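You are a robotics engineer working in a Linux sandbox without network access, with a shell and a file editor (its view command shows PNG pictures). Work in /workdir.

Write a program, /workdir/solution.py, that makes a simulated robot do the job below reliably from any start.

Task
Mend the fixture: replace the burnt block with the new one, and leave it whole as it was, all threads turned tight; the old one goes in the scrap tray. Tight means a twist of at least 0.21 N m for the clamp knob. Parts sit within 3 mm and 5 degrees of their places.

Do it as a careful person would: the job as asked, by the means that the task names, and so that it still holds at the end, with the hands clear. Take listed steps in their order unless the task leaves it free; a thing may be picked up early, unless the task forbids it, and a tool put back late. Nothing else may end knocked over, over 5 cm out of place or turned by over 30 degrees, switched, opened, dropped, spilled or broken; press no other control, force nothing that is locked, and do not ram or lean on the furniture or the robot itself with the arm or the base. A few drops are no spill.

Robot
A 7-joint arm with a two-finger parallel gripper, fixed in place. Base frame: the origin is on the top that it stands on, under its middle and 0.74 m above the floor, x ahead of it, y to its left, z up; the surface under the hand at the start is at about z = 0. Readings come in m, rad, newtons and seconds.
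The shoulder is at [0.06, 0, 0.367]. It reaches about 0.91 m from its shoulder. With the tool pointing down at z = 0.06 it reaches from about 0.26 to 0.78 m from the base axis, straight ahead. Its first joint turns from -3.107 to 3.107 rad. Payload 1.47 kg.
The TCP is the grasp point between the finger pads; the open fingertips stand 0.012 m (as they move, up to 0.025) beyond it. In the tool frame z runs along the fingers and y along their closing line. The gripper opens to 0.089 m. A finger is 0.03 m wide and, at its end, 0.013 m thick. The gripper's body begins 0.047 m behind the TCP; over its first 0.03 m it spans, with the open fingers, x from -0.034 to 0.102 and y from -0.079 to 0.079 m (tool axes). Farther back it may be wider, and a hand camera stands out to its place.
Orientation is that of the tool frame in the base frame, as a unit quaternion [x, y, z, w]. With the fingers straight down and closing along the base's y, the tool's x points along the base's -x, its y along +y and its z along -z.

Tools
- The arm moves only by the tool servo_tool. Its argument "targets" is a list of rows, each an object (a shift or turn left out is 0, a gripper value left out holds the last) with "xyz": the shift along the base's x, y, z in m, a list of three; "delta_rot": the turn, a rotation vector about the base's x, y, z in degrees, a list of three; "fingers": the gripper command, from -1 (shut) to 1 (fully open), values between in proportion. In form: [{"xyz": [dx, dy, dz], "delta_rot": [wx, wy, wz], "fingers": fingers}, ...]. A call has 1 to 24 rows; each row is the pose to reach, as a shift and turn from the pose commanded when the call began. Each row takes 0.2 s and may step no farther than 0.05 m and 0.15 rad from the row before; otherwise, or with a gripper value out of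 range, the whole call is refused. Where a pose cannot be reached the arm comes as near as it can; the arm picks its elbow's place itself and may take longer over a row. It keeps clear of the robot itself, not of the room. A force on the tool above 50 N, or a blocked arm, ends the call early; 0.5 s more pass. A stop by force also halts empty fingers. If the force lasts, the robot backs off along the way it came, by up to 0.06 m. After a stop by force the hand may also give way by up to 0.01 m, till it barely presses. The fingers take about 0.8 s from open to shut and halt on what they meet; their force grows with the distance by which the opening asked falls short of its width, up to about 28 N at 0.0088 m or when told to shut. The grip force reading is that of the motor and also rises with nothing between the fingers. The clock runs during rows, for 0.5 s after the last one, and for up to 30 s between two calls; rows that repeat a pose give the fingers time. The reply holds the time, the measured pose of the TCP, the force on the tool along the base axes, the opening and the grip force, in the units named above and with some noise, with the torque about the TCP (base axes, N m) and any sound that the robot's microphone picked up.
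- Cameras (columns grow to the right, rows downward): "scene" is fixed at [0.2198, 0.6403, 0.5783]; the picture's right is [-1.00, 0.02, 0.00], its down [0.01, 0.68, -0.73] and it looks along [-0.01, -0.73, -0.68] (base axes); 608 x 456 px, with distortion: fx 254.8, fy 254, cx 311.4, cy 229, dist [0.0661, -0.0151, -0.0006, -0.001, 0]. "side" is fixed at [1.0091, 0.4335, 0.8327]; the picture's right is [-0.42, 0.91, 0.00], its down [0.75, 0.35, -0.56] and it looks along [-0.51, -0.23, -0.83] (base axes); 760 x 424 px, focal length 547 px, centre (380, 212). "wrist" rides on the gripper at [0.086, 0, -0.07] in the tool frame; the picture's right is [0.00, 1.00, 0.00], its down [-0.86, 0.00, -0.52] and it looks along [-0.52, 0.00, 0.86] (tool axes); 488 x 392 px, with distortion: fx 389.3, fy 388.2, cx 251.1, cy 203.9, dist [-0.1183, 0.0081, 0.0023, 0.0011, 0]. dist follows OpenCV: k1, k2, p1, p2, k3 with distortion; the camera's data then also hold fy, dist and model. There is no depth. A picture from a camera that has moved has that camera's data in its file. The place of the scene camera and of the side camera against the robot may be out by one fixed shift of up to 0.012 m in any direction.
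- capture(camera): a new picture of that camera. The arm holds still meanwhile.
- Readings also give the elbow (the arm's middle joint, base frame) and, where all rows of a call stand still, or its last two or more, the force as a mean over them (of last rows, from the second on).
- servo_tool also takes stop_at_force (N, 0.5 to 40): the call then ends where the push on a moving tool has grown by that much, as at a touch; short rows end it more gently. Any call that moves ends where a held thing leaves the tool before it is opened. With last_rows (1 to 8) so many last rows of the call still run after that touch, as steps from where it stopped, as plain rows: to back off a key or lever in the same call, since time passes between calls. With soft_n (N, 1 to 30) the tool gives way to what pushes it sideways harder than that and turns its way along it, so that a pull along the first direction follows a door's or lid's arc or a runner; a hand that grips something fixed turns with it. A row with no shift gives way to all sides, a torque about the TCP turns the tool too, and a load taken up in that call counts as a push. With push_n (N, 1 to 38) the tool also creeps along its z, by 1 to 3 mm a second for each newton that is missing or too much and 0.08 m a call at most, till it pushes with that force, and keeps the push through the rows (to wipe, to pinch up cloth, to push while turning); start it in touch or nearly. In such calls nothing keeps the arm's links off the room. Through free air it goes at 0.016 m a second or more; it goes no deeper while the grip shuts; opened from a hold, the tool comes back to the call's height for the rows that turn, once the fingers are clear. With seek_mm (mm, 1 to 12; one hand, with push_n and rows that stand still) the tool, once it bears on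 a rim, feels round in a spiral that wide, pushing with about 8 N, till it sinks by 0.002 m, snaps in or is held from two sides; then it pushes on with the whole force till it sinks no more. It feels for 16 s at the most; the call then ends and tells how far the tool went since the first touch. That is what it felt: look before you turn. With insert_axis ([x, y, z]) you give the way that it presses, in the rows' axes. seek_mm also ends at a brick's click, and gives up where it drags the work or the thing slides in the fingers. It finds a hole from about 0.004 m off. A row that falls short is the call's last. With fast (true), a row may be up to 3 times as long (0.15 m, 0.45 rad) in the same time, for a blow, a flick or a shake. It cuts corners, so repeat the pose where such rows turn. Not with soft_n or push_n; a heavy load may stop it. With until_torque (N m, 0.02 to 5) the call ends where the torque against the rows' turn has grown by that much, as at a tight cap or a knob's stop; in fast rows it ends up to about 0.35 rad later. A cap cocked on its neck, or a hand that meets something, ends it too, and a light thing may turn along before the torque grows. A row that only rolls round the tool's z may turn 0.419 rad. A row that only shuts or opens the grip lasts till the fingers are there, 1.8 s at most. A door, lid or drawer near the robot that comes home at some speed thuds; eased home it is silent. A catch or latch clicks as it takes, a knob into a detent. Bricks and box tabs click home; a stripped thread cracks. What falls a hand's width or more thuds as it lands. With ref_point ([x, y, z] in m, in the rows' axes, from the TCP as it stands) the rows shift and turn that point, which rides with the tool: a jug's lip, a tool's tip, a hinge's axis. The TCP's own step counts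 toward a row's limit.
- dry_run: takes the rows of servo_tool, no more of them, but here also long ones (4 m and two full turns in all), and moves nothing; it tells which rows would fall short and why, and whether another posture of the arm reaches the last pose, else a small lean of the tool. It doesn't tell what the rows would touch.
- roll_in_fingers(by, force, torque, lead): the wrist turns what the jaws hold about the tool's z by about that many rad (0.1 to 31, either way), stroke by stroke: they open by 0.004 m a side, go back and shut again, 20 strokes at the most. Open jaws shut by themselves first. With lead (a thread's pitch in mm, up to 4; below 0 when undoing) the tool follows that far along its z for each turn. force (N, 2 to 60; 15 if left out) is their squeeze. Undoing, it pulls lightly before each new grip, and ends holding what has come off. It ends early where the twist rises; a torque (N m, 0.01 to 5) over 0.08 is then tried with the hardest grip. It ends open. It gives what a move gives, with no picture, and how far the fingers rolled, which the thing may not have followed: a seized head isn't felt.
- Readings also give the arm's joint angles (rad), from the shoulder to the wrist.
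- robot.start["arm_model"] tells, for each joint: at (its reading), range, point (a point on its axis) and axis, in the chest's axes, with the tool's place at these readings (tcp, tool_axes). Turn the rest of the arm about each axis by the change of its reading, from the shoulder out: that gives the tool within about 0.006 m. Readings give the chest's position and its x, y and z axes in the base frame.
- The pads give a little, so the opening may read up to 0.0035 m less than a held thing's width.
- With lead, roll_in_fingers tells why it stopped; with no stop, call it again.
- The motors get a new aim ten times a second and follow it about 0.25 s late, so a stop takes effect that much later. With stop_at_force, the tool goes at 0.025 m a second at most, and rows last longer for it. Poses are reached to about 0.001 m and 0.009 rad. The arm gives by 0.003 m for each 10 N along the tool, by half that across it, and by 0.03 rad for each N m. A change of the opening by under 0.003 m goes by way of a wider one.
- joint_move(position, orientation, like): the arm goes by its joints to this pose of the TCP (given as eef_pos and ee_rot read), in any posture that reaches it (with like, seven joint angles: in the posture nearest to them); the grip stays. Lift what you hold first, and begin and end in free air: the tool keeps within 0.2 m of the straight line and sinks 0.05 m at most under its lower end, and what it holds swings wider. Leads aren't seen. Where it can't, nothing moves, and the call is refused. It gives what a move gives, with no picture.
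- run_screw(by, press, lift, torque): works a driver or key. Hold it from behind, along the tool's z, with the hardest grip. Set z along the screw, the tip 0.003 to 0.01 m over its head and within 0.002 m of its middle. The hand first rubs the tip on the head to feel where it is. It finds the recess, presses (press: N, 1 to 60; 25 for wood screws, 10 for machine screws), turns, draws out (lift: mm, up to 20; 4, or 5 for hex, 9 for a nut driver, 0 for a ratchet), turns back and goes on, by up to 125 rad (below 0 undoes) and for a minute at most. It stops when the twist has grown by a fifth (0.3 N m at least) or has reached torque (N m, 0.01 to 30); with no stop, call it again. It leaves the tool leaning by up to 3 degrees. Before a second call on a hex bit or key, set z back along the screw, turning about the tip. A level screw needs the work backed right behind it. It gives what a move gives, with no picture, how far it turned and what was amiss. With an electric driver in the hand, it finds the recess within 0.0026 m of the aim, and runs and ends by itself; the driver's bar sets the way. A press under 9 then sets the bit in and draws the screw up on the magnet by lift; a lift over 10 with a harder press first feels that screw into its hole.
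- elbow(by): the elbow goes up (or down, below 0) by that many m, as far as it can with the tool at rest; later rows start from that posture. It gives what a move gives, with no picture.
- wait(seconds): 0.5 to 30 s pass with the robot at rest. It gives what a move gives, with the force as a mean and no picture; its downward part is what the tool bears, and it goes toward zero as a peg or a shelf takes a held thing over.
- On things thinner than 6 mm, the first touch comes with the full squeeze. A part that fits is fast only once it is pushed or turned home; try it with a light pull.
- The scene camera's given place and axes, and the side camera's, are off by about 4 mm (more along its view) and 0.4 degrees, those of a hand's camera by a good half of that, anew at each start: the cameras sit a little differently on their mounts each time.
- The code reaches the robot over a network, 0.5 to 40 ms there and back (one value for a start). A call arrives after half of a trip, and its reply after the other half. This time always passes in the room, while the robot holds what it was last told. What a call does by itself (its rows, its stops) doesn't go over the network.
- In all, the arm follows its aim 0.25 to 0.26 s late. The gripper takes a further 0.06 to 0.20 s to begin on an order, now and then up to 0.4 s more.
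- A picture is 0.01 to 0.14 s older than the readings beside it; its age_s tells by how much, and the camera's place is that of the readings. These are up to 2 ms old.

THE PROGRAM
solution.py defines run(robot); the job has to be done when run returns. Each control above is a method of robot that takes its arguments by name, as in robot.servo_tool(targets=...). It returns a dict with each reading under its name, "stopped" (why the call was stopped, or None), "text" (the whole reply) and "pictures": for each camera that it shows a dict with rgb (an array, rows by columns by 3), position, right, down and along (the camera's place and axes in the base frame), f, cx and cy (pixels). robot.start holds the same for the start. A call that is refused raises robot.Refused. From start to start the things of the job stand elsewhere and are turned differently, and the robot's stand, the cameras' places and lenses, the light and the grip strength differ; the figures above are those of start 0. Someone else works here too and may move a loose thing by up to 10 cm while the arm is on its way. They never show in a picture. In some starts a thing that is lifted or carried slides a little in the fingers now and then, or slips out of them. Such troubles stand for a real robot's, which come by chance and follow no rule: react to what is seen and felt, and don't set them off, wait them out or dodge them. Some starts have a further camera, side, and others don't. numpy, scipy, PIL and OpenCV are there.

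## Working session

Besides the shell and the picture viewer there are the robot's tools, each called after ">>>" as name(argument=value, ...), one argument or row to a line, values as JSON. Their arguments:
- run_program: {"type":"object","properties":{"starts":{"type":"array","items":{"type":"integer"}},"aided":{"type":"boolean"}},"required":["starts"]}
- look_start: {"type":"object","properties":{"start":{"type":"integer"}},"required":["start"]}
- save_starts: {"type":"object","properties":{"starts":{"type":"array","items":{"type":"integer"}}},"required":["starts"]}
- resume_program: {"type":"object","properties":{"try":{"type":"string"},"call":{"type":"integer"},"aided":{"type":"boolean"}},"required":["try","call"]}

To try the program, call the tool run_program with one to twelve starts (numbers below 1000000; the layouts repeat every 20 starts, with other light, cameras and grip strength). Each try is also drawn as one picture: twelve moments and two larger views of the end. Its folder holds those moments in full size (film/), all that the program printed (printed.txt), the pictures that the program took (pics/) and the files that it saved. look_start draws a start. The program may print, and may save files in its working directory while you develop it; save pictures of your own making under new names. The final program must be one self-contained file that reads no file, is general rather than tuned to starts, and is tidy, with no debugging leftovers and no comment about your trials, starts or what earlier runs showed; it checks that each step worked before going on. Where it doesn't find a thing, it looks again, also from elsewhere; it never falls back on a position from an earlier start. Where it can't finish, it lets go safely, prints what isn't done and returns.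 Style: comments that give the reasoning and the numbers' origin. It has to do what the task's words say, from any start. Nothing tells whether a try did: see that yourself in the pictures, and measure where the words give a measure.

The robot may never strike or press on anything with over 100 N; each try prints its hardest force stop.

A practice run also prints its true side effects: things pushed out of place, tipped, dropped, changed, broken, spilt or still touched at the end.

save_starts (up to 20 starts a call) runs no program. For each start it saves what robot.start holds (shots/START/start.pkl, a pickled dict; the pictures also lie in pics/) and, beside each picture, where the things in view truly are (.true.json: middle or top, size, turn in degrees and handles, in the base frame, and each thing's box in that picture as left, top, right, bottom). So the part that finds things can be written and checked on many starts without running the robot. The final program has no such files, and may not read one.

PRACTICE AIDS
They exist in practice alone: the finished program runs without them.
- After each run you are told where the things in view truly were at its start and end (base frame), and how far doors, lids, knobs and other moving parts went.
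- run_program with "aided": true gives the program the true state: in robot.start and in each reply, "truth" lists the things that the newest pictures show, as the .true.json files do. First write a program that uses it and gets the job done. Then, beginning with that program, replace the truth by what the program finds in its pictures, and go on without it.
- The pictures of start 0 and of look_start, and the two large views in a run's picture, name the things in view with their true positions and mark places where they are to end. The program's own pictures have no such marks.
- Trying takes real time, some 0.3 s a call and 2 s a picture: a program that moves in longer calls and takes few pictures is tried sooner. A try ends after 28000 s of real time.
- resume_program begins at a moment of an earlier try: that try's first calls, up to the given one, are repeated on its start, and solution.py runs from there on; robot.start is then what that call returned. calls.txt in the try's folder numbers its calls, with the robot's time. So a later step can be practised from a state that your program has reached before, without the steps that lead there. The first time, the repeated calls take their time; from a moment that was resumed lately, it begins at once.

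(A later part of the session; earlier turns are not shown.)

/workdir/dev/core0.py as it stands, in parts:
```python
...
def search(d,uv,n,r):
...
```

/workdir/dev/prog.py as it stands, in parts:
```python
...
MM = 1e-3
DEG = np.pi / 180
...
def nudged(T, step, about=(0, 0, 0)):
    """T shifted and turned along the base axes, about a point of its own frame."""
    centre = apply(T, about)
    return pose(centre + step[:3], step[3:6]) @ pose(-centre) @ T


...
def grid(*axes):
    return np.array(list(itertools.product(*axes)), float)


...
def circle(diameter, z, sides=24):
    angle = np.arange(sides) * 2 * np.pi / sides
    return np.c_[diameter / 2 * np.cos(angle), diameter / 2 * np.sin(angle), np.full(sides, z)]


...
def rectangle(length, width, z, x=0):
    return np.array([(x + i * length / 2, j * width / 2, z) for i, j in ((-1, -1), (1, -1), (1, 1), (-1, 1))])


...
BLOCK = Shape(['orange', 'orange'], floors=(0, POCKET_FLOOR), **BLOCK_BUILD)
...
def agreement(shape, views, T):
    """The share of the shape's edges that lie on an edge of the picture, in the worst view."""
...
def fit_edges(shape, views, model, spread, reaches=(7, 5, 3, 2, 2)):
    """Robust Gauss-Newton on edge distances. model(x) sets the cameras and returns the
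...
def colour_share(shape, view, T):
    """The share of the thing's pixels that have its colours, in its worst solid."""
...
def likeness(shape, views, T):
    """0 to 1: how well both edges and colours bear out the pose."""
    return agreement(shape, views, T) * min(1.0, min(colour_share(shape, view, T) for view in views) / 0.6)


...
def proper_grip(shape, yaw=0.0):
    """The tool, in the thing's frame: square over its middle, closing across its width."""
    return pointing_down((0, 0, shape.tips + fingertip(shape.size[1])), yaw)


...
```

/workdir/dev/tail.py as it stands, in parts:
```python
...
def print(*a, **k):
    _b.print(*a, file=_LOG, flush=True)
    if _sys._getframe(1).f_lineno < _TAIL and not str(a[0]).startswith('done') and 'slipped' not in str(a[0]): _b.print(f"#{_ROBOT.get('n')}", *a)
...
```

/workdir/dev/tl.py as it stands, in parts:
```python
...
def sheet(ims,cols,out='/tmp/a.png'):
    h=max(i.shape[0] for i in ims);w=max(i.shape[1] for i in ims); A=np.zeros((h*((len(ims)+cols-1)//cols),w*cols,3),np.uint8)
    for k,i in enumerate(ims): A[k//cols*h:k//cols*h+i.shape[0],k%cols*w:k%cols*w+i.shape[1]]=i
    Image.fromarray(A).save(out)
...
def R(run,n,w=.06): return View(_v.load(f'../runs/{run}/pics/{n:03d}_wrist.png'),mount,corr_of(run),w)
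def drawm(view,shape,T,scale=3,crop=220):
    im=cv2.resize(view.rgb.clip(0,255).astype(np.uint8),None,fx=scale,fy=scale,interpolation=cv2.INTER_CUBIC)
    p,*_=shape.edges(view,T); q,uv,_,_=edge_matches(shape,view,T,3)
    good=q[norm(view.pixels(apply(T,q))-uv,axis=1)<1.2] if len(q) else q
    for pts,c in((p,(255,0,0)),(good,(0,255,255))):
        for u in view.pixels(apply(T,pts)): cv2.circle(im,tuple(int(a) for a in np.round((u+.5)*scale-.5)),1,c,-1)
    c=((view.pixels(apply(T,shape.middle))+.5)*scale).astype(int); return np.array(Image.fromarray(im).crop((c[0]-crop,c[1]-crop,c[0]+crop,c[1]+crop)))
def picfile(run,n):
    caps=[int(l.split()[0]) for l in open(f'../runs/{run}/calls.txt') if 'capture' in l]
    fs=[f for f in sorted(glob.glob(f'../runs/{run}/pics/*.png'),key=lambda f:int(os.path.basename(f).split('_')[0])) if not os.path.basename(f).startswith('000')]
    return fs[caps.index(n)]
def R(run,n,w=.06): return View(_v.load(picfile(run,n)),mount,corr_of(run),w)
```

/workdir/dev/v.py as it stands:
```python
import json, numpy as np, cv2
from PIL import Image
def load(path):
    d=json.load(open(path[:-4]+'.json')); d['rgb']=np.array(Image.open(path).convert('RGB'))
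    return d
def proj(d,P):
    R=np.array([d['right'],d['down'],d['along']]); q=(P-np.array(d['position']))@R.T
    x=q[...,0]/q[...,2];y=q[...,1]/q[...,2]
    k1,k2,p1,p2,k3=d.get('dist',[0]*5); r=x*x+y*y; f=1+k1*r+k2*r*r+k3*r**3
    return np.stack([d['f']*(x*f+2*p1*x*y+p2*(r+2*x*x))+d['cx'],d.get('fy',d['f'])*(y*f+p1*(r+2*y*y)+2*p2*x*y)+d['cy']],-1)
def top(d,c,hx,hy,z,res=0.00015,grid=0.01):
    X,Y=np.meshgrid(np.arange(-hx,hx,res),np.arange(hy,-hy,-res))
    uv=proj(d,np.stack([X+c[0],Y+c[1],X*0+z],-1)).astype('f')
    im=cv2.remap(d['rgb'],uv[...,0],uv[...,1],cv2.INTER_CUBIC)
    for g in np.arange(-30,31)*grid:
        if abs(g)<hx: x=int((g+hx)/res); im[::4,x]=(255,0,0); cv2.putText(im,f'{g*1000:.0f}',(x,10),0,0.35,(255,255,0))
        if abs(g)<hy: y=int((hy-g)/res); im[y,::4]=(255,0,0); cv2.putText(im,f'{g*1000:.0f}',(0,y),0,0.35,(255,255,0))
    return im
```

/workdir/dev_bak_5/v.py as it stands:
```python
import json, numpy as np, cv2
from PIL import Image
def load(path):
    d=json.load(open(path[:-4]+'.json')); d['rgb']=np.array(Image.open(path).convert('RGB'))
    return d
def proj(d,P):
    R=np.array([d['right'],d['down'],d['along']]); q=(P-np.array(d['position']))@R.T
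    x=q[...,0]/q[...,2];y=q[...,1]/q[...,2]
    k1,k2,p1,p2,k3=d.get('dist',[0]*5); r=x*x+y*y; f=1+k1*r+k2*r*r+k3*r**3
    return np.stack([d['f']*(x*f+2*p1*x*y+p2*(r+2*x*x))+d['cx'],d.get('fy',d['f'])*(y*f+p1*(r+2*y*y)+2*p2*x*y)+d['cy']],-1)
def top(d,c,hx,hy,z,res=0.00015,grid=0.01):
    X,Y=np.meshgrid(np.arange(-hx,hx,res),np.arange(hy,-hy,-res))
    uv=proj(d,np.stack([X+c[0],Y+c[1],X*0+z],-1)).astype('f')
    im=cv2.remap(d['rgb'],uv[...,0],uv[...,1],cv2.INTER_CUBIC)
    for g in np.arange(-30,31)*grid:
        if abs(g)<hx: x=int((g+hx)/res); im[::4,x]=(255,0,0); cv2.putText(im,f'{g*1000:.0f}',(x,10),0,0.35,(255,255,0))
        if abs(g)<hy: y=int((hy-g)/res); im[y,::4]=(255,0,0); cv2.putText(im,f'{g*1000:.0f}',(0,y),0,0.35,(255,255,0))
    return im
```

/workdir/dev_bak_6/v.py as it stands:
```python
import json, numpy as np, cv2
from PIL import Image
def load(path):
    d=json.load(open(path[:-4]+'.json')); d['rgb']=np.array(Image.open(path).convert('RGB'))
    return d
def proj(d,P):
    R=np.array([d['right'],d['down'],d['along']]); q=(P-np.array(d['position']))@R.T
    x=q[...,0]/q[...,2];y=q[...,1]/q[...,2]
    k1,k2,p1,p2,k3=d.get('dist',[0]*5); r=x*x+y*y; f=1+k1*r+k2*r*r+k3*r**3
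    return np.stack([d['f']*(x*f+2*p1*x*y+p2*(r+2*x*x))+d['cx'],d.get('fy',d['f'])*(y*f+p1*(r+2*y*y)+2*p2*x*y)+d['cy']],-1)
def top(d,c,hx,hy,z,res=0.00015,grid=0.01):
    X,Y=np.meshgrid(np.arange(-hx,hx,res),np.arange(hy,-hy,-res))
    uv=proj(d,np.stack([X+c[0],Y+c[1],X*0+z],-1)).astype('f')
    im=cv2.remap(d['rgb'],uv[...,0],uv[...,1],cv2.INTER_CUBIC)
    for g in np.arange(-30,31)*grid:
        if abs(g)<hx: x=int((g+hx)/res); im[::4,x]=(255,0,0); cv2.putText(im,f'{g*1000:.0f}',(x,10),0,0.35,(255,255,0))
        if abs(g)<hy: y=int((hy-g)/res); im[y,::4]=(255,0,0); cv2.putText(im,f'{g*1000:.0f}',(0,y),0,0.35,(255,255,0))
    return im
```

```bash
cd /workdir; grep -n "" runs/057_start5002/log.txt | awk -F'#' '{n=$2+0; if (n>=118 && n<=165) print}' | cut -c1-330; grep -n "^13[4-9] \|^14[0-1] " runs/057_start5002/calls.txt | cut -c1-400
```

```text
104:   #118 at [0.3147, 0.3573, 0.1841] [1.086, 0.127, -0.136, 2.344, 0.038, 0.67, 0.471] lack -0.0
106: #119 recognise1 scrap tray 0.99 [296.4, 346.8, 2.3] yaw 20.6 tilt 0.0
107:   #122 at [0.2787, 0.358, 0.1861] [0.956, 0.07, 0.065, 2.412, -0.003, 0.663, -1.517] lack -0.0
109: #123 recognise1 scrap tray 0.78 [295.5, 347.6, 2.3] yaw 20.5 tilt 0.0
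110: #123 recognise2 scrap tray 0.85 [296.0, 346.8, 2.3] yaw 20.6 tilt 0.0
112:   #124 at [0.5398, 0.1538, 0.1102] [0.576, 0.483, -0.262, 2.108, 0.216, 0.571, -1.688] lack 0.001
114: #125 recognise1 new block 0.97 [536.6, 164.1, -0.0] yaw 8.8 tilt 0.0
115:   #126 t=351.3 servo_tool {} [0.5397, 0.1538, 0.1103] j7 -1.69 force: [-0.6, 0.5, 0.2] | mean force: [0.07, 0.13, -0.09] | wrist_torque: [0.02, -0.05, 0.0] | width: 0.0499 | grasp_force: 0.0
116:   #127 at [0.5377, 0.1638, 0.0533] [0.826, 0.695, -0.475, 2.053, 0.616, 0.531, -0.251] lack 0.014
117:   #128 t=356.9 elbow {'by': 0.0169343801729761} [0.5374, 0.1639, 0.0534] j7 -0.01 force: [0.8, 0.3, -0.6] | wrist_torque: [0.03, 0.02, -0.02] | width: 0.0499 | grasp_force: 0.1
119: #129 close_on new block [536.7, 164.2, -0.0] yaw 8.9 tilt 0.0 lean [ 0.  0. -0.] twist 0.18 w 0.030
120:   #132 settled [-0.1  0.4  0.2] [ 0.1 -0.2 -0. ]
121:   #133 t=361.6 servo_tool {} [0.5374, 0.1644, 0.0318] j7 -0.02 force: [1.1, -0.4, -0.9] | mean force: [0.18, 0.36, -0.02] | wrist_torque: [0.01, 0.05, 0.0] | width: 0.0299 | grasp_force: 27.4
122:   #135 at [0.4682, 0.2503, 0.0654] [0.792, 0.543, -0.222, 2.187, 0.276, 0.436, 0.356] lack 0.002
124: #136 grip new block True [-9.9  0.  41.1] pitch 31.6
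125:   #137 t=378.5 servo_tool {} [0.4958, 0.2451, 0.0616] j7 0.77 force: [-2.0, 0.7, -0.6] | wrist_torque: [0.01, 0.07, 0.03] | width: 0.0299 | grasp_force: 28.1 | stopped in row 9: the force on the tool passed its limit at 58 N (the readings are from after the stop); the commanded pose is now the measured one
127:   #139 at [0.4272, 0.1708, 0.0538] [1.663, 0.82, -0.874, 2.424, 0.258, 0.335, 1.656] lack 0.044
128:   #140 t=392.0 elbow {'by': 0.04695966140415597} [0.4271, 0.1712, 0.0539] j7 2.21 force: [-0.6, -0.2, -1.4] | wrist_torque: [-0.02, -0.03, 0.0] | width: 0.0299 | grasp_force: 27.8
130: #141 grip new block False [-9.9  0.  41.1] pitch 31.6
131:   #143 t=395.4 servo_tool {'stop_at_force': 4} [0.4279, 0.1713, 0.0392] j7 2.23 force: [-0.3, 0.2, -0.5] | wrist_torque: [0.01, 0.01, -0.03] | width: 0.0299 | grasp_force: 27.5 | stopped in row 5: the force on the tool changed by as much as was asked; the commanded pose now lies on the row's line, as far along as the tool g
132: #143 let_go new block [435.1, 160.2, -1.0] yaw -57.1 tilt 0.2
133:   #144 t=396.5 servo_tool {} [0.4279, 0.1713, 0.0392] j7 2.23 force: [0.2, 0.2, 0.4] | mean force: [0.3, 0.28, -0.07] | wrist_torque: [0.03, 0.0, 0.0] | width: 0.0499 | grasp_force: 0.1
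134:   #146 t=399.1 servo_tool {} [0.4207, 0.182, 0.0634] j7 2.23 force: [0.0, 0.2, 0.9] | mean force: [0.16, 0.13, -0.13] | wrist_torque: [-0.02, 0.04, 0.02] | width: 0.06 | grasp_force: 0.1
135:   #147 at [0.431, 0.1711, 0.1083] [0.791, 0.267, -0.33, 2.477, 0.213, 0.415, 1.45] lack 0.001
137: #148 recognise1 new block 0.97 [433.6, 162.1, 0.0] yaw -57.4 tilt 0.0
138:   #149 t=403.2 servo_tool {} [0.4309, 0.171, 0.1082] j7 1.45 force: [-0.8, -0.7, 0.1] | mean force: [-0.04, 0.02, 0.2] | wrist_torque: [0.0, 0.0, 0.01] | width: 0.0497 | grasp_force: 0.2
139:   #151 at [0.4313, 0.1614, 0.0544] [0.225, 0.428, 0.147, 2.461, -0.229, 0.264, -1.566] lack 0.002
141: #152 close_on new block [433.4, 161.8, 0.0] yaw -57.1 tilt 0.0 lean [ 0. -0.  0.] twist -1.74 w 0.030
142:   #157 settled [ 0.1 -0.4  0.2] [-0.1  0.5 -0.3]
143:   #158 t=417.6 servo_tool {} [0.4335, 0.1614, 0.032] j7 -1.54 force: [0.4, 0.1, -0.3] | mean force: [-0.07, 0.3, 0.19] | wrist_torque: [0.0, 0.01, 0.02] | width: 0.0299 | grasp_force: 28.2
144:   #161 at [0.4659, 0.251, 0.0641] [0.805, 0.541, -0.227, 2.204, 0.302, 0.414, 0.335] lack 0.005
145:   #162 t=426.0 elbow {'by': 0.00770148669066528} [0.4657, 0.2512, 0.0641] j7 0.51 force: [0.4, -0.2, -0.4] | wrist_torque: [0.02, 0.03, 0.01] | width: 0.0299 | grasp_force: 27.4
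147: #163 grip new block True [ 0.1 -0.1 32.2] pitch -1.5
134:134 363.1 s servo_tool
135:135 365.5 s servo_tool
136:136 365.5 s capture
137:137 378.5 s servo_tool
138:138 379.4 s servo_tool
139:139 390.6 s servo_tool
140:140 392.0 s elbow
141:141 392.0 s capture
```

View /workdir/runs/057_start5002/film.png

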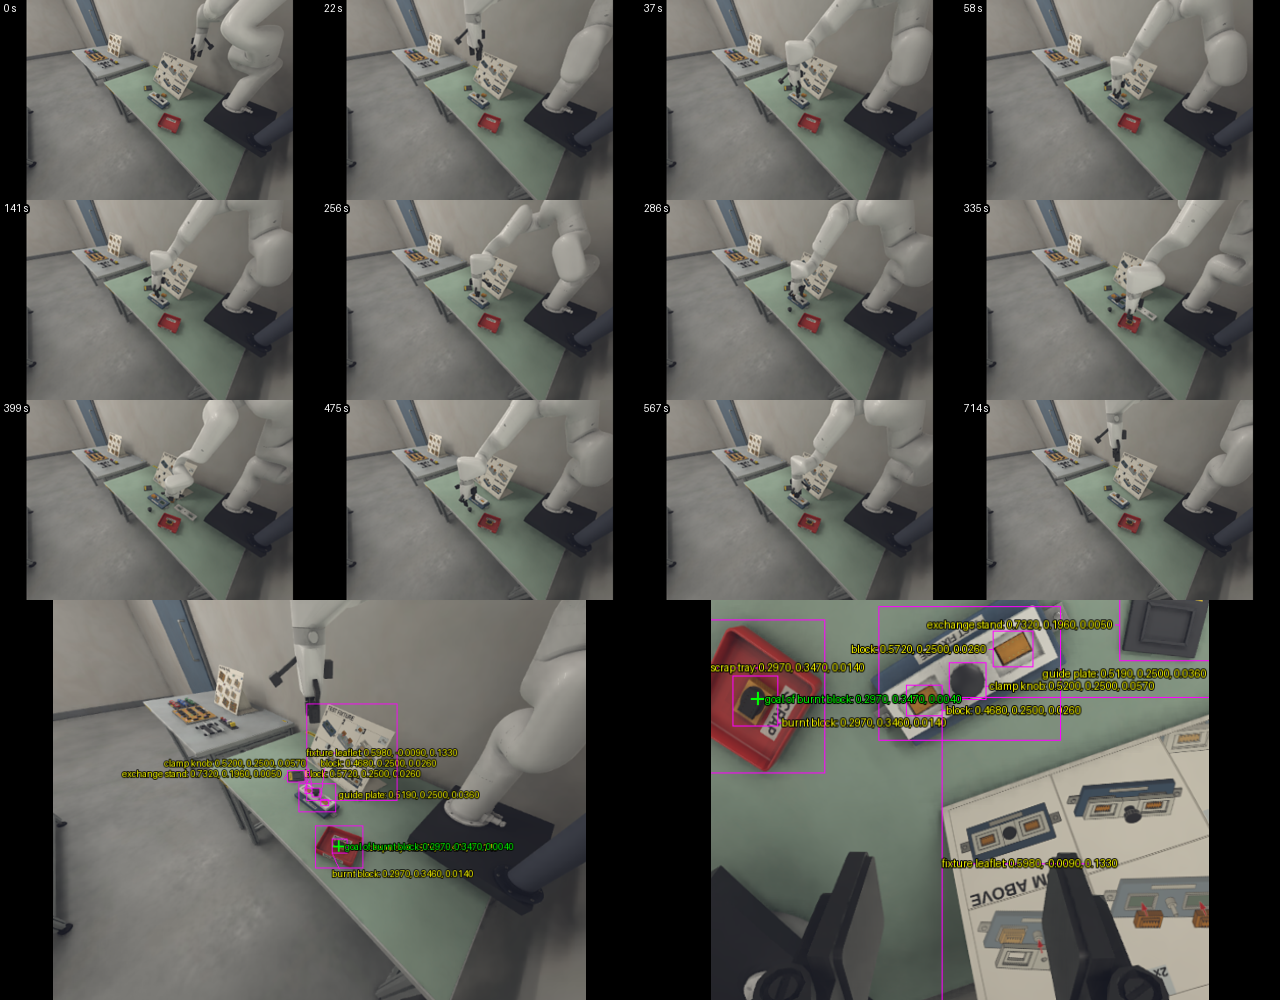

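```bash
cd /workdir/dev; grep -A3 "survey:" ../runs/057_start5002/log.txt; grep "let_go" ../runs/057_start5002/log.txt | head -3; cat sim.py | head -70; cat > /tmp/t37.py <<'E'
import sys; sys.path.insert(0,'/workdir/dev')
from tl import *
run='057_start5002'
sheet([cv2.resize(np.array(Image.open(picfile(run,n)).convert('RGB')),None,fx=1.3,fy=1.3) for n in (136,141)],2)
E
python3 /tmp/t37.py
```

```text
 survey: frame [519.3, 250.2, -0.0] yaw -0.2 tilt 0.0  corr [ 1.1  0.7 -1.6] [-0.04  0.01  0.1 ] 
  leaflet [594.2, -11.5, 0.0] yaw 171.8 tilt 0.0 
  tray [294.8, 341.7, 0.0] yaw 19.0 tilt 0.0 
  new [537.9, 163.7, 0.0] yaw 9.0 tilt 0.0 pocket -52
 #71 let_go knob [479.5, 370.5, 0.4] yaw -21.6 tilt 0.1
 #90 let_go guide plate [284.4, 190.0, -0.4] yaw -0.2 tilt 0.4
 #112 let_go burnt block [296.8, 346.7, 4.4] yaw 20.3 tilt 0.6
# geometry-only test of the planner: parts are moved / toppled at random, and the real bring() logic must get them home
from tl import *
import prog, sys, builtins, collections
def parse(line):
    m=re.search(r'\[(.*?)\] yaw (\S+)',line); x=eval(m[1]); return level(x[0]*MM,x[1]*MM,float(m[2])*DEG,0)
def layouts():
    out={}
    for f in sorted(glob.glob('../runs/*/log.txt')):
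        run=f.split('/')[2]
        if int(run[:3])<14: continue
        L=open(f).read().split('\n'); k=[i for i,l in enumerate(L) if l.startswith(' survey: frame')]
        if not k: continue
        k=k[0]; s=int(run.split('start')[1])
        try:
            P=[parse(L[k+i]) for i in range(4)]; t=[l for l in L if ' recognise' in l and 'scrap tray' in l]
            if t: P[2]=parse(t[-1])
            out[s%20]=(run,P,int(L[k+3].split('pocket')[1]))
        except Exception: pass
    return out
def prepare(s):
    run,(frame,leaf,tray,new),pocket=LAY[s]
    P=pickle.load(open(f'../shots/{s}/start.pkl','rb'))['pictures']
    outline=bench_outline([View(p,mount,np.eye(4),.089) if n=='wrist' else View(p) for n,p in P.items()])
    cells=np.insert(bench_cells(MAP_CELL),2,.002,axis=2)
    free=(outline.distance(cells)<0)&(norm(cells[...,:2]-frame[:2,3],axis=-1)<.5)
    for solid,T in [(BASE,frame),(TRAY.solids[0],tray),(BLOCK.solids[0],new)]+[(x,leaf) for x in LEAFLET.solids]:
        free&=solid.distance(apply(inv(T),cells))>.005
    return outline,free
import v as _v
class Log(list): pass
class FakeArm(Arm):
    def __init__(s,T): s.tool=s.before=T; s.mount=mount; s.opening=.089; s.grip=None; s.twist=lean_and_twist(T)[1]; s.joints=[0]*7; s.reply={'grasp_force':20}
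    def do(s,*a,**k): return None
    def follow(s,path,**o):
        s.before=s.tool; s.tool=path[-1]
        if o.get('stop_at_force')==4 and s.job.held: s.tool=raised(s.tool,8*MM)
        s.twist=lean_and_twist(s.tool)[1]
    def set_opening(s,o): s.opening=min(o,.089)
    def raise_elbow(s): pass
    def elbow_droop(s): return 0
prog.fit_at_rest=lambda shape,views,T:T
prog.likeness=lambda *a:1
class Dummy:
    def share(s,*a): return 0
class Sim(Job):
    def __init__(s,start,prep):
        run,(frame,leaf,tray,new),s.pocket=LAY[start]
        class R: start=s0
        Bench.__init__(s,R) if False else None
        s.arm=FakeArm(tool_pose(np.r_[frame[:2,3],.2],0)); s.arm.job=s
        s.outline,free=prep; s.free=free.copy(); s.frame=frame
        s.leaflet=Thing('leaflet',LEAFLET,leaf); s.tray=Thing('scrap tray',TRAY,tray)
        s.knob=Thing('knob',KNOB,s.seat(KNOB_SEAT)); s.plate=Thing('guide plate',PLATE,s.seat(PLATE_SEAT))
        s.burnt=Thing('burnt block',BURNT,s.seat(POCKET_FLOOR,s.pocket)); s.sound=Thing('sound block',BLOCK,s.seat(POCKET_FLOOR,-s.pocket))
        s.new=Thing('new block',BLOCK,new); s.parts=[s.knob,s.plate,s.burnt,s.sound,s.new]; s.things=s.parts+[s.tray,s.leaflet]
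        s.held=None; s.failed=[]; s.cramped=[]; s.log=[]
    def look(s,at=None): return Dummy()
    def locate(s,thing):
        try: s.viewpoint(apply(thing.pose,thing.shape.middle),.13)
        except Trouble as t: s.log.append('noview')
        return []
    def measure_grip(s,v): return True
    def close_on(s,thing,tool,width):
        s.arm.follow([tool]); s.arm.opening=width; s.held,s.arm.grip=thing,inv(tool)@thing.pose
        s.log.append(f'pick{width*1000:.0f}/{norm(lean_and_twist(tool)[0])/DEG:.0f}')
    def let_go(s):
        t=s.held; Job.let_go(s)
        if t.shape.lowest(t.pose)<10*MM:
            T=t.pose if t is s.knob and tilt(t.pose)>30*DEG else levelled(t.shape,t.pose)
            t.pose=raised(T,-t.shape.lowest(T)); t.pose=pose((*s.rng.normal(0,.7*MM,2),0))@t.pose
```

View /tmp/a.png

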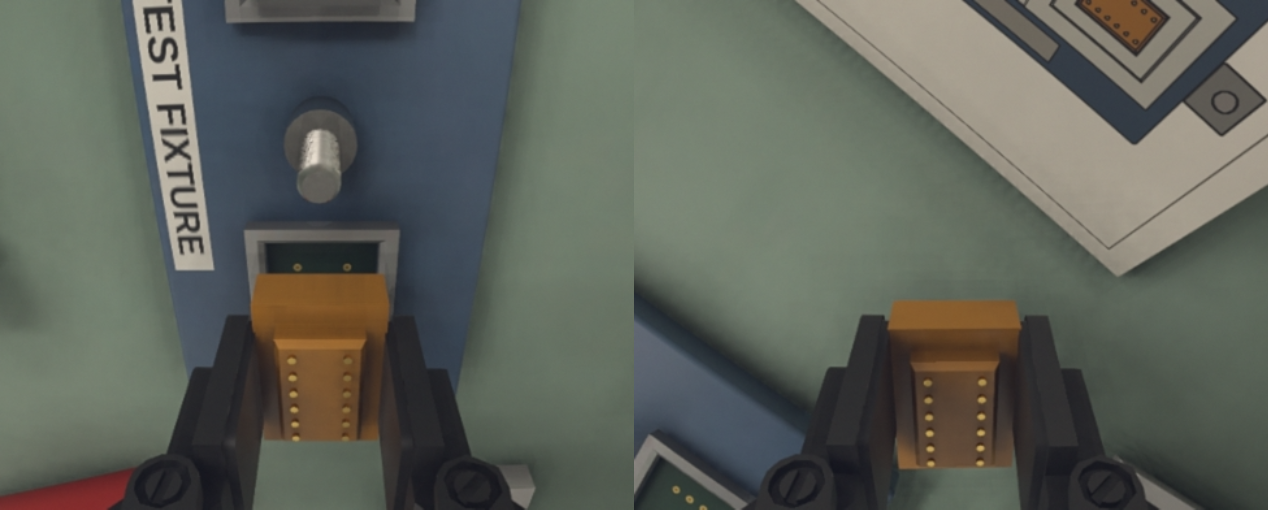

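```bash
cd /workdir/dev; cat > /tmp/t37.py <<'E'
import sys; sys.path.insert(0,'/workdir/dev')
from tl import *
import v as _v, tl; tl._v=_v
run='057_start5002'; ims=[]
g0=inv(proper_grip(BLOCK)); 
for n in (136,141,163):
    v=R(run,n,.0299)
    for k in (0,np.pi):
        pass
    g=inv(proper_grip(BLOCK))
    T=fit_edges(BLOCK,[v],lambda x:v.tool@nudged(g,x,BLOCK.middle),(1.5*MM,.7*MM,1.5*MM,1*DEG,3*DEG,1.5*DEG))
    G=inv(v.tool)@T
    print(n,np.round(G[:3,3]*1000,1),round(np.arctan2(G[0,2],-G[2,2])/DEG,1),likeness(BLOCK,[v],T),agreement(BLOCK,[v],T),colour_share(BLOCK,v,T))
    ims.append(drawm(v,BLOCK,T,3,230))
    res=[]
    for x,z,p in grid((-6,0,6),(0,6),(-20,0,20)):
        st=nudged(g,np.array([x*MM,0,z*MM,0,p*DEG,0]),(0,0,BLOCK.tips+3*MM))
        T=fit_edges(BLOCK,[v],lambda x:v.tool@nudged(st,x,BLOCK.middle),(8*MM,.7*MM,8*MM,1.5*DEG,15*DEG,1.5*DEG)); G=inv(v.tool)@T
        res.append((likeness(BLOCK,[v],T),np.round(G[:3,3]*1000,1),round(np.arctan2(G[0,2],-G[2,2])/DEG,1),T))
    res.sort(key=lambda r:-r[0])
    for r in res[:4]: print('   ',r[:3])
    ims.append(drawm(v,BLOCK,res[0][3],3,230))
sheet(ims[::2]+ims[1::2],3)
E
OMP_NUM_THREADS=1 python3 /tmp/t37.py
```

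```text
136 [ 0.  -0.3 31.8] 0.4 0.5849056603773585 0.5849056603773585 0.9463331714424478
    (np.float64(0.61875), array([-0.2, -0.3, 30.4]), np.float64(2.9))
    (np.float64(0.6163522012578616), array([-0. , -0.3, 31.9]), np.float64(0.4))
    (np.float64(0.6125), array([-0.2, -0.3, 30.3]), np.float64(3.0))
    (np.float64(0.6086956521739131), array([-0.2, -0.3, 30.2]), np.float64(3.1))
141 [ 0.9 -0.  32.7] 0.1 0.22891865079365084 0.40625 0.3380952380952381
    (np.float64(0.9457364341085271), array([-10.1,  -0.3,  31.9]), np.float64(7.2))
    (np.float64(0.8723404255319149), array([-16.7,   0. ,  36.8]), np.float64(34.9))
    (np.float64(0.5), array([-5.7, -0.3, 37.9]), np.float64(-9.4))
    (np.float64(0.4852941176470588), array([-3.1, -0.2, 40.6]), np.float64(-17.6))
163 [ 0.  -0.2 32.2] 0.7 0.6037735849056604 0.6037735849056604 0.9386413440467495
    (np.float64(0.7111111111111111), array([-0. , -0.3, 31.9]), np.float64(-1.2))
    (np.float64(0.6037735849056604), array([-0. , -0.2, 32.2]), np.float64(0.7))
    (np.float64(0.6), array([-0.3, -0.3, 30.5]), np.float64(3.7))
    (np.float64(0.5925925925925926), array([-0.4,  0.1, 34.1]), np.float64(16.8))
```

View /tmp/a.png

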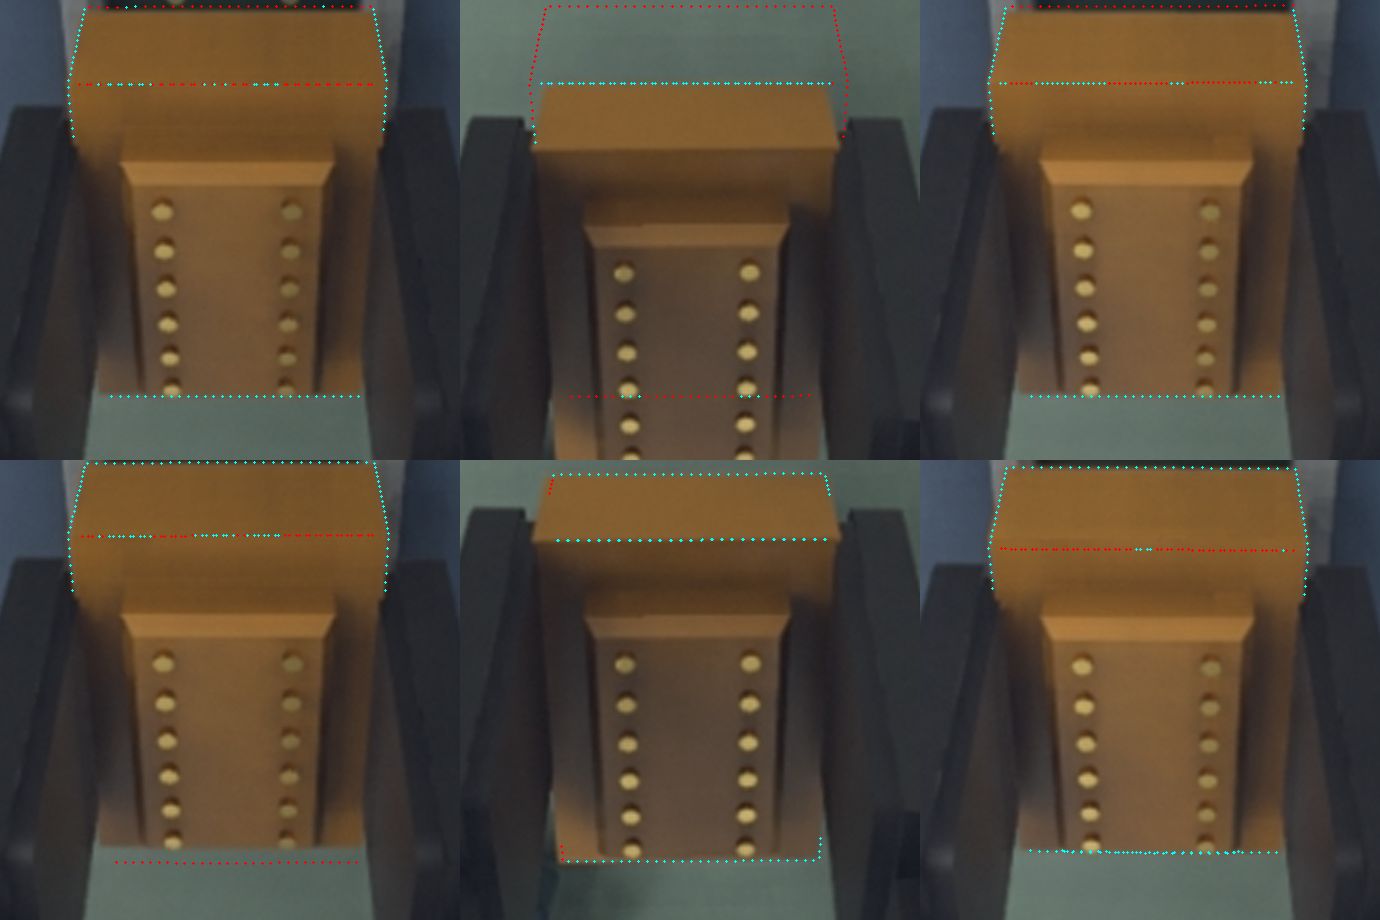

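```bash
cd /workdir/dev; cat > t38.py <<'E'
from tl import *
import v as _v, tl; tl._v=_v
def cases(names=('new block','burnt block','sound block'),first=30):
    out=[]
    for f in sorted(glob.glob('../runs/*/log.txt')):
        run=f.split('/')[2]
        if int(run[:3])<first or not os.path.exists(f'../runs/{run}/pics') or not re.search(r'corr \[',open(f).read()): continue
        proper=False
        for l in open(f):
            m=re.search(r'close_on .* lean \[(.*?)\].* w (\S+)',l)
            if m: proper=np.abs(np.array(m[1].split(),float)).max()<2 and 'tilt 0.0' in l; w=float(m[2])
            m=re.search(r'#(\d+) grip (.*?) (True|False) \[(.*?)\] pitch (\S+)(.*)',l)
            if m and m[2] in names and proper:
                out.append((run,int(m[1]),m[2],m[3],np.array(m[4].split(),float),float(m[5]),m[6].strip(),w))
    return out
if __name__=='__main__':
    C=cases(); print(len(C))
    for c in C:
        if c[3]=='False' or abs(c[5])>4 or abs(c[4][0])>1.5 or abs(c[4][2]-32)>1.5: print(*c)
E
python3 t38.py; for s in 5038 5022; do grep -B12 -A8 "did not go in" ../runs/057_start$s/log.txt | grep -v " at \[" | cut -c1-260; echo; done
```

```text
112
037_start1015 99 burnt block True [-0.3 -0.3 30.2] 3.4 ERR [0.3, 0.3, 0.6] dyaw 0.1 truetilt 0 0.03
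038_start200 110 burnt block True [-1.4  0.  30.3] 3.1 ERR [-1.0, 0.4, 1.5] dyaw -0.1 truetilt 0 0.03
038_start209 102 burnt block True [-1.1  0.2 30.5] 4.1 ERR [-0.1, 0.1, 0.7] dyaw -0.6 truetilt 0 0.03
039_start205 96 burnt block True [-0.8 -0.2 25.7] 28.5 ERR [-1.5, -4.3, 3.9] dyaw -5.3 truetilt 12 0.03
039_start205 101 burnt block True [-0.4 -0.1 30.3] 2.9 ERR [-0.2, 0.3, 1.6] dyaw 0.9 truetilt 19 0.03
039_start211 128 new block True [ 1.6  0.6 31.7] -2.4 ERR [0.9, -0.8, -1.0] dyaw 0.1 truetilt 0 0.03
039_start213 149 burnt block True [-0.2  0.4 30.3] 3.7 ERR [1.3, 0.5, 0.8] dyaw 0.1 truetilt 25 0.03
041_start225 124 burnt block True [-1.3  0.4 29.3] 2.9 ERR [0.1, 0.1, 1.2] dyaw -0.2 truetilt 12 0.03
041_start230 118 burnt block True [-1.9  0.1 31.6] 3.9 ERR [-0.4, 0.2, -0.1] dyaw 0.2 truetilt 0 0.03
042_start220 185 new block True [-9.4 -0.  41.8] 31.5 ERR [-4.1, -0.2, -11.4] dyaw 0.2 truetilt 0 0.03
042_start225 108 burnt block True [-0.8  0.3 32.9] 4.6 ERR [0.2, 0.7, 1.5] dyaw -0.5 truetilt 13 0.03
042_start225 231 new block True [ 3.3  0.4 37.5] -23.3 ERR [0.2, 1.4, -5.5] dyaw -0.7 truetilt 0 0.03
042_start225 234 new block True [ 3.   0.3 37.8] -23.2 ERR [1.7, 3.9, -5.4] dyaw -0.3 truetilt 23 0.03
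042_start231 186 new block True [-4.2  0.6 35.2] 2.6 ERR [-2.9, -0.5, -4.0] dyaw 0.2 truetilt 0 0.03
042_start235 163 new block True [-0.1 -0.3 33.9] 0.9 ERR [-0.6, 0.3, -1.0] dyaw -0.0 truetilt 0 0.03
043_start241 163 new block True [-2.1  0.3 28.4] 2.9 ERR [-1.4, 0.2, -2.3] dyaw 0.2 truetilt 0 0.044
044_start241 135 burnt block True [-1.  -0.1 29.7] 3.3 ERR [-0.5, -0.4, -0.1] dyaw 0.1 truetilt 18 0.03
044_start241 183 new block True [-1.4  0.3 26.9] 2.8 ERR [-0.4, 1.2, -1.4] dyaw 0.3 truetilt 0 0.044
050_start283 145 new block True [-1.4  0.2 28.2] 2.9 ERR [-0.9, -0.4, -2.5] dyaw -0.2 truetilt 0 0.044
050_start283 162 new block True [ 0.7 -0.2 33.8] 0.7 ERR [0.3, -0.2, -2.0] dyaw 0.6 truetilt 0 0.03
050_start294 126 new block True [ 5.1 -0.1 25.8] 1.2 ERR [-0.2, 1.0, 0.4] dyaw 0.1 truetilt 0 0.044
057_start1049 106 burnt block True [-2.3  0.5 32.3] 4.1  0.03
057_start5002 136 new block True [-9.9  0.  41.1] 31.6  0.03
057_start5002 141 new block False [-9.9  0.  41.1] 31.6  0.03
057_start5012 134 burnt block True [-1.6  0.5 31.4] 3.4  0.03
057_start5022 135 new block True [-0.3  0.  36.3] 0.6  0.03
057_start5055 123 new block True [ 1.   0.1 33.9] -12.0  0.03
      like 1.00 edges 1.00 colour 0.81
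 #143 close_on guide plate [329.7, 368.6, 0.0] yaw -0.3 tilt 0.0 lean [ 0.  0. -0.] twist 0.94 w 0.054
   #151 settled [-0.7  0.2  0.3] [ 0.   0.3 -0.1]
   #152 t=386.1 servo_tool {} [0.3299, 0.3689, 0.025] j7 0.73 force: [0.4, -0.1, 0.9] | mean force: [-0.13, -0.36, 0.36] | wrist_torque: [0.19, -0.49, -0.03] | width: 0.0539 | grasp_force: 28.1
      like 0.88 edges 0.88 colour 0.82
 #155 grip guide plate True [ 0.8 -0.7 24.9] pitch -0.4
   #163 settled [-0.6 -0.6  0.5] [-0.3 -0.1 -0.2]
   #167 settled [-0.2 -0.3 -0.3] [ 0.1  0.3 -0.2]
   #168 t=402.1 servo_tool {'stop_at_force': 5} [0.519, 0.2491, 0.0578] j7 0.30 force: [0.0, -0.1, 0.1] | wrist_torque: [-0.04, 0.07, 0.11] | width: 0.0539 | grasp_force: 27.6 | stopped in row 3: the force on the tool changed by as much as was asked; the comma
   #169 t=419.2 servo_tool {'push_n': 8, 'seek_mm': 3} [0.5204, 0.249, 0.058] j7 0.29 force: [-1.3, 4.8, 7.5] | mean force: [-0.77, 0.62, 6.45] | wrist_torque: [0.11, -0.05, 0.69] | width: 0.0539 | grasp_force: 28.0 | the tool went since the first touch: [0.00
the guide plate did not go in; trying again
      like 0.88 edges 0.88 colour 0.81
 #172 grip guide plate True [ 0.8 -0.7 27.6] pitch -0.0
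   #174 settled [ 0.1  0.3 -0.2] [-0.1  0.1 -0.2]
   #175 settled [ 0.1 -0.3  0.5] [-0.2 -0.3  0.4]
   #176 t=426.6 servo_tool {'stop_at_force': 5} [0.5194, 0.249, 0.0576] j7 0.31 force: [-0.2, 0.2, 0.7] | wrist_torque: [-0.02, -0.02, 0.05] | width: 0.0539 | grasp_force: 27.9 | stopped in row 3: the force on the tool changed by as much as was asked; the comm
 #176 let_go guide plate [520.1, 249.8, 30.0] yaw -0.4 tilt 0.2
   #177 t=427.7 servo_tool {} [0.5184, 0.2493, 0.0577] j7 0.31 force: [1.2, -0.2, -0.4] | mean force: [0.1, 0.29, 0.02] | wrist_torque: [-0.04, -0.05, -0.01] | width: 0.0737 | grasp_force: 0.0

   #114 t=337.0 servo_tool {} [0.5285, 0.1685, 0.1077] j7 0.36 force: [0.9, -0.1, -0.4] | mean force: [0.17, -0.33, -0.3] | wrist_torque: [0.01, 0.03, 0.0] | width: 0.05 | grasp_force: 0.1
      like 1.00 edges 1.00 colour 0.94
 #116 close_on new block [537.4, 163.9, -0.0] yaw 8.8 tilt 0.0 lean [ 0.  0. -0.] twist 0.18 w 0.030
   #118 settled [-0.2  0.1  0.6] [-0.   0.2  0.1]
   #119 t=343.6 servo_tool {} [0.537, 0.1647, 0.0314] j7 0.04 force: [0.5, -0.6, -0.4] | mean force: [0.02, 0.09, 0.24] | wrist_torque: [0.02, -0.03, -0.01] | width: 0.03 | grasp_force: 28.2
      like 0.63 edges 0.63 colour 0.96
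 #122 grip new block True [-0.   0.  32.2] pitch 0.1
   #130 settled [-1.4  0.2  0.4] [-0.2  0.4  0. ]
   #131 t=356.3 servo_tool {'stop_at_force': 5} [0.4681, 0.2499, 0.0512] j7 0.41 force: [-0.3, 0.0, 1.1] | wrist_torque: [0.03, 0.04, -0.01] | width: 0.03 | grasp_force: 27.4 | stopped in row 3: the force on the tool changed by as much as was asked; the comman
   #132 t=373.4 servo_tool {'push_n': 8, 'seek_mm': 3} [0.4665, 0.2494, 0.0514] j7 0.41 force: [5.5, 0.7, 7.5] | mean force: [0.3, 0.69, 7.44] | wrist_torque: [-0.04, -0.04, 0.15] | width: 0.03 | grasp_force: 28.3 | the tool went since the first touch: [-0.001
the new block did not go in; trying again
      like 0.62 edges 0.62 colour 0.94
 #135 grip new block True [-0.3  0.  36.3] pitch 0.6
   #139 settled [-0.2  0.1  0.1] [-0.3  0.1 -0.2]
   #140 t=381.5 servo_tool {'stop_at_force': 5} [0.4679, 0.2505, 0.0511] j7 0.43 force: [0.4, 0.3, 0.5] | wrist_torque: [-0.02, 0.01, 0.01] | width: 0.03 | grasp_force: 27.8 | stopped in row 3: the force on the tool changed by as much as was asked; the command
 #140 let_go new block [467.9, 249.9, 14.8] yaw -0.2 tilt 0.3
   #141 t=382.7 servo_tool {} [0.4678, 0.2505, 0.0511] j7 0.43 force: [1.0, 0.4, -0.8] | mean force: [-0.11, 0.31, -0.2] | wrist_torque: [0.0, -0.01, 0.02] | width: 0.0502 | grasp_force: 0.0
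```

```bash
cd /workdir/dev; cat > t39.py <<'E'
from t38 import *
import sys, copy
def variant(k):
    S=copy.copy(BLOCK); extra=[]
    if k&1: extra+=[rectangle(29,17,20),rectangle(32,20,18.5)]
    if k&2: extra+=[circle(2.0,0,12)+c for c in grid(np.linspace(-12.5,12.5,6),(-6,6),(20.3,))]
    S.creases=BLOCK.creases+[np.array(l)*MM for l in extra]; return S
def measure(shape,v,grip):
    def fitted(grip,x,z,pitch,spread):
        start=nudged(grip,np.array([x*MM,0,z*MM,0,pitch*DEG,0]),(0,0,shape.tips+3*MM))
        T=fit_edges(shape,[v],lambda x:v.tool@nudged(start,x,shape.middle),spread)
        return likeness(shape,[v],T),inv(v.tool)@T
    u=fitted(grip,0,0,0,(1.5*MM,.7*MM,1.5*MM,1*DEG,3*DEG,1.5*DEG))
    return u,[fitted(grip,*s,(8*MM,.7*MM,8*MM,1.5*DEG,15*DEG,1.5*DEG)) for s in grid((-6,0,6),(0,6),(-20,0,20))]
def xzp(G): return np.array([G[0,3]*1000,G[2,3]*1000,np.arctan2(G[0,2],-G[2,2])/DEG])
if __name__=='__main__':
    np.set_printoptions(precision=2,suppress=True,linewidth=170)
    C=[c for c in cases(('new block','sound block')) if c[-1]==0.03]
    for k in map(int,sys.argv[1:]):
        S=variant(k); rows=[]
        for c in C:
            try: v=R(c[0],c[1],.0299)
            except Exception as e: continue
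            u,sl=measure(S,v,inv(proper_grip(BLOCK)))
            far=[m for m in sl if (np.abs(xzp(m[1])-xzp(u[1]))>(2.5,2.5,7)).any()]
            b=max(far,key=lambda m:m[0],default=(0,np.eye(4)))
            rows.append((u[0],b[0]-u[0],*xzp(u[1])))
            if b[0]>u[0]-0.0 or u[0]<0.5: print(k,c[0],c[1],f'{u[0]:.2f}',xzp(u[1]),f'{b[0]:.2f}',xzp(b[1]))
        print('variant',k,len(rows)); print(np.percentile(rows,[5,25,50,75,95],axis=0))
E
(OMP_NUM_THREADS=1 python3 t39.py 0 1 > /tmp/o0 2>&1 &  OMP_NUM_THREADS=1 python3 t39.py 2 3 > /tmp/o1 2>&1; wait); cat /tmp/o0 /tmp/o1
```

```text
0 041_start226 216 0.64 [ 0.39 31.92  0.06] 0.70 [-9.54 40.68 32.57]
0 042_start220 185 0.56 [ 0.34 32.78  0.6 ] 0.79 [-9.38 41.45 31.55]
0 042_start225 231 0.55 [ 0.37 32.22  0.23] 0.69 [  3.93  37.01 -23.17]
0 042_start225 257 0.63 [-0.   30.68  0.6 ] 0.69 [  3.95  34.95 -22.91]
0 043_start220 210 0.68 [ 0.33 32.43 -1.02] 0.78 [-9.32 41.28 31.57]
0 044_start231 208 0.58 [-0.62 30.9   3.35] 0.65 [-8.29 37.23 32.82]
0 049_start266 162 0.66 [ 0.24 32.71 -0.73] 0.75 [-10.14  42.04  31.97]
0 050_start283 162 0.56 [ 1.37 32.45 -4.56] 0.81 [ 0.43 32.35  2.82]
0 057_start5002 136 0.58 [ 0.01 31.82  0.36] 0.60 [ 4.92 29.21 11.13]
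0 057_start5002 141 0.23 [ 0.9  32.69  0.12] 0.95 [-10.09  31.89   7.24]
0 057_start5022 122 0.61 [ 0.31 32.38  0.35] 0.81 [-9.44 41.17 31.22]
0 057_start5022 135 0.38 [ 0.11 30.74 -2.63] 0.78 [-0.   36.39  0.8 ]
variant 0 62
[[ 0.56 -0.3  -0.74 30.76 -2.31]
 [ 0.67 -0.16 -0.26 31.63  0.21]
 [ 0.76 -0.09  0.01 32.06  0.65]
 [ 0.81 -0.03  0.33 32.54  1.  ]
 [ 0.94  0.23  0.93 32.81  1.45]]
1 038_start206 148 0.48 [ 0.09 32.89  1.42] 0.49 [-3.91 35.32  9.74]
1 039_start205 128 0.59 [-0.89 31.44  0.91] 0.75 [-3.4  33.82  2.34]
1 039_start211 128 0.59 [ 0.8  31.82  1.32] 0.63 [ 0.91 35.57 -9.76]
1 041_start224 188 0.73 [ 0.53 32.68  0.81] 0.83 [-2.   35.08  2.23]
1 041_start226 216 0.46 [ 0.29 32.22  1.62] 0.50 [-3.15 34.16  9.64]
1 042_start220 185 0.60 [ 1.39 31.71 -3.97] 0.61 [-2.13 35.14  2.04]
1 042_start225 231 0.51 [ 0.45 32.2   0.48] 0.66 [-2.14 34.66  1.78]
1 042_start225 234 0.66 [ 0.27 32.41  0.5 ] 0.67 [-0.76 29.75  6.32]
1 042_start231 186 0.61 [-0.54 32.12  1.  ] 0.69 [-3.4  34.77  2.43]
1 042_start235 163 0.67 [ 0.59 33.7   1.14] 0.84 [-1.97 36.08  2.6 ]
1 043_start220 210 0.47 [ 0.41 32.67  0.97] 0.58 [-2.16 35.07  2.14]
1 043_start224 173 0.71 [-0.46 32.73  0.94] 0.83 [-3.1  35.18  2.27]
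1 043_start252 128 0.63 [-0.27 31.98  1.05] 0.78 [-2.78 34.33  2.46]
1 044_start257 178 0.48 [-0.2  31.57  0.64] 0.64 [-2.76 33.94  1.68]
1 049_start266 162 0.48 [ 0.22 33.    1.03] 0.45 [ -1.83  33.96 -13.47]
1 057_start5002 141 0.23 [-0.06 33.6   0.76] 0.81 [-10.54  32.32   7.46]
1 057_start5002 163 0.59 [-0.05 32.24  0.86] 0.66 [-2.63 34.67  2.17]
1 057_start5022 135 0.49 [ 1.09 33.41 -8.06] 0.61 [ 0.22 36.22  1.05]
1 057_start5055 125 0.44 [-0.49 30.79  1.69] 0.39 [ 0.77 29.42 -7.91]
variant 1 62
[[ 0.47 -0.24 -1.73 31.25 -3.47]
 [ 0.55 -0.14 -0.46 31.8   0.81]
 [ 0.64 -0.07 -0.05 32.21  1.04]
 [ 0.67  0.01  0.31 32.7   1.34]
 [ 0.75  0.16  1.28 33.59  1.73]]
2 038_start205 140 0.52 [-0.   31.72  0.15] 0.61 [-9.89 40.81 29.61]
2 041_start230 167 0.63 [ 1.52 32.52  0.6 ] 0.64 [  2.72  35.09 -11.43]
2 042_start225 234 0.57 [ 0.27 32.38  0.4 ] 0.74 [-2.42 34.98  2.21]
2 042_start225 257 0.50 [ 0.14 30.52  0.47] 0.62 [  4.22  34.12 -22.27]
2 057_start5002 141 0.22 [ 0.77 32.77  0.28] 0.69 [-9.89 31.69  7.08]
2 057_start5022 135 0.44 [ 1.1  33.01 -7.49] 0.72 [ 0.37 35.79 -0.63]
variant 2 62
[[ 0.52 -0.23 -0.58 30.62 -1.35]
 [ 0.63 -0.19 -0.16 31.52 -0.88]
 [ 0.71 -0.13  0.13 31.89  0.29]
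 [ 0.73 -0.06  0.4  32.39  0.68]
 [ 0.75  0.12  0.97 33.    1.32]]
3 038_start205 140 0.47 [-0.   31.74  0.34] 0.46 [  2.36  36.37 -10.45]
3 039_start205 128 0.51 [-0.86 31.4   0.87] 0.70 [-3.42 33.83  2.36]
3 039_start213 186 0.67 [-1.82 33.79  1.64] 0.68 [-0.42 30.78  3.35]
3 041_start224 188 0.62 [ 0.59 32.62  0.77] 0.75 [-2.15 35.21  2.31]
3 041_start226 216 0.42 [ 0.3  32.19  1.6 ] 0.48 [  1.11  30.75 -14.41]
3 042_start225 231 0.43 [ 0.46 32.18  0.46] 0.47 [  4.11  36.31 -22.55]
3 043_start252 128 0.54 [-0.22 31.92  1.01] 0.54 [-2.34 26.33 13.51]
3 043_start257 151 0.50 [-0.2  30.91  0.52] 0.68 [-2.7  33.25  1.75]
3 044_start257 178 0.42 [-0.19 31.55  0.61] 0.61 [-2.7  33.89  1.66]
3 049_start274 147 0.49 [ 0.33 32.16  0.63] 0.53 [  0.9   30.88 -14.99]
3 050_start283 162 0.52 [ 1.3  32.55 -3.56] 0.55 [ 2.22 36.51 -6.22]
3 057_start5002 136 0.59 [-1.62 33.37  1.48] 0.72 [-0.39 30.6   3.31]
3 057_start5002 141 0.24 [-0.3  33.83  0.96] 0.67 [-10.25  32.03   7.32]
3 057_start5002 163 0.52 [-0.03 32.21  0.83] 0.64 [-2.63 34.67  2.17]
3 057_start5012 162 0.55 [ 0.23 32.9   0.4 ] 0.58 [-1.62 28.48 10.45]
3 057_start5022 135 0.50 [ 0.97 33.31 -7.67] 0.68 [ 0.02 34.81  3.47]
3 057_start5055 147 0.48 [ 0.02 31.55  1.36] 0.49 [-1.45 26.85 11.28]
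variant 3 62
[[ 0.43 -0.17 -1.81 31.22 -1.23]
 [ 0.53 -0.09 -0.35 31.78  0.6 ]
 [ 0.57 -0.05 -0.01 32.18  0.94]
 [ 0.61  0.    0.32 32.62  1.29]
 [ 0.67  0.19  0.87 33.3   2.66]]
```

```bash
cd /workdir/dev; cat > /tmp/t40.py <<'E'
import sys; sys.path.insert(0,'/workdir/dev')
from t39 import *
ims=[]
for run,n in (('057_start5022',122),('043_start252',128),('057_start5002',141)):
    v=R(run,n,.0299); u,sl=measure(BLOCK,v,inv(proper_grip(BLOCK)))
    G=u[1] if n!=141 else max(sl,key=lambda m:m[0])[1]
    ims.append(drawm(v,variant(3),v.tool@G,4,290))
sheet(ims,3)
E
OMP_NUM_THREADS=1 python3 /tmp/t40.py
```

```text
(no output)
```

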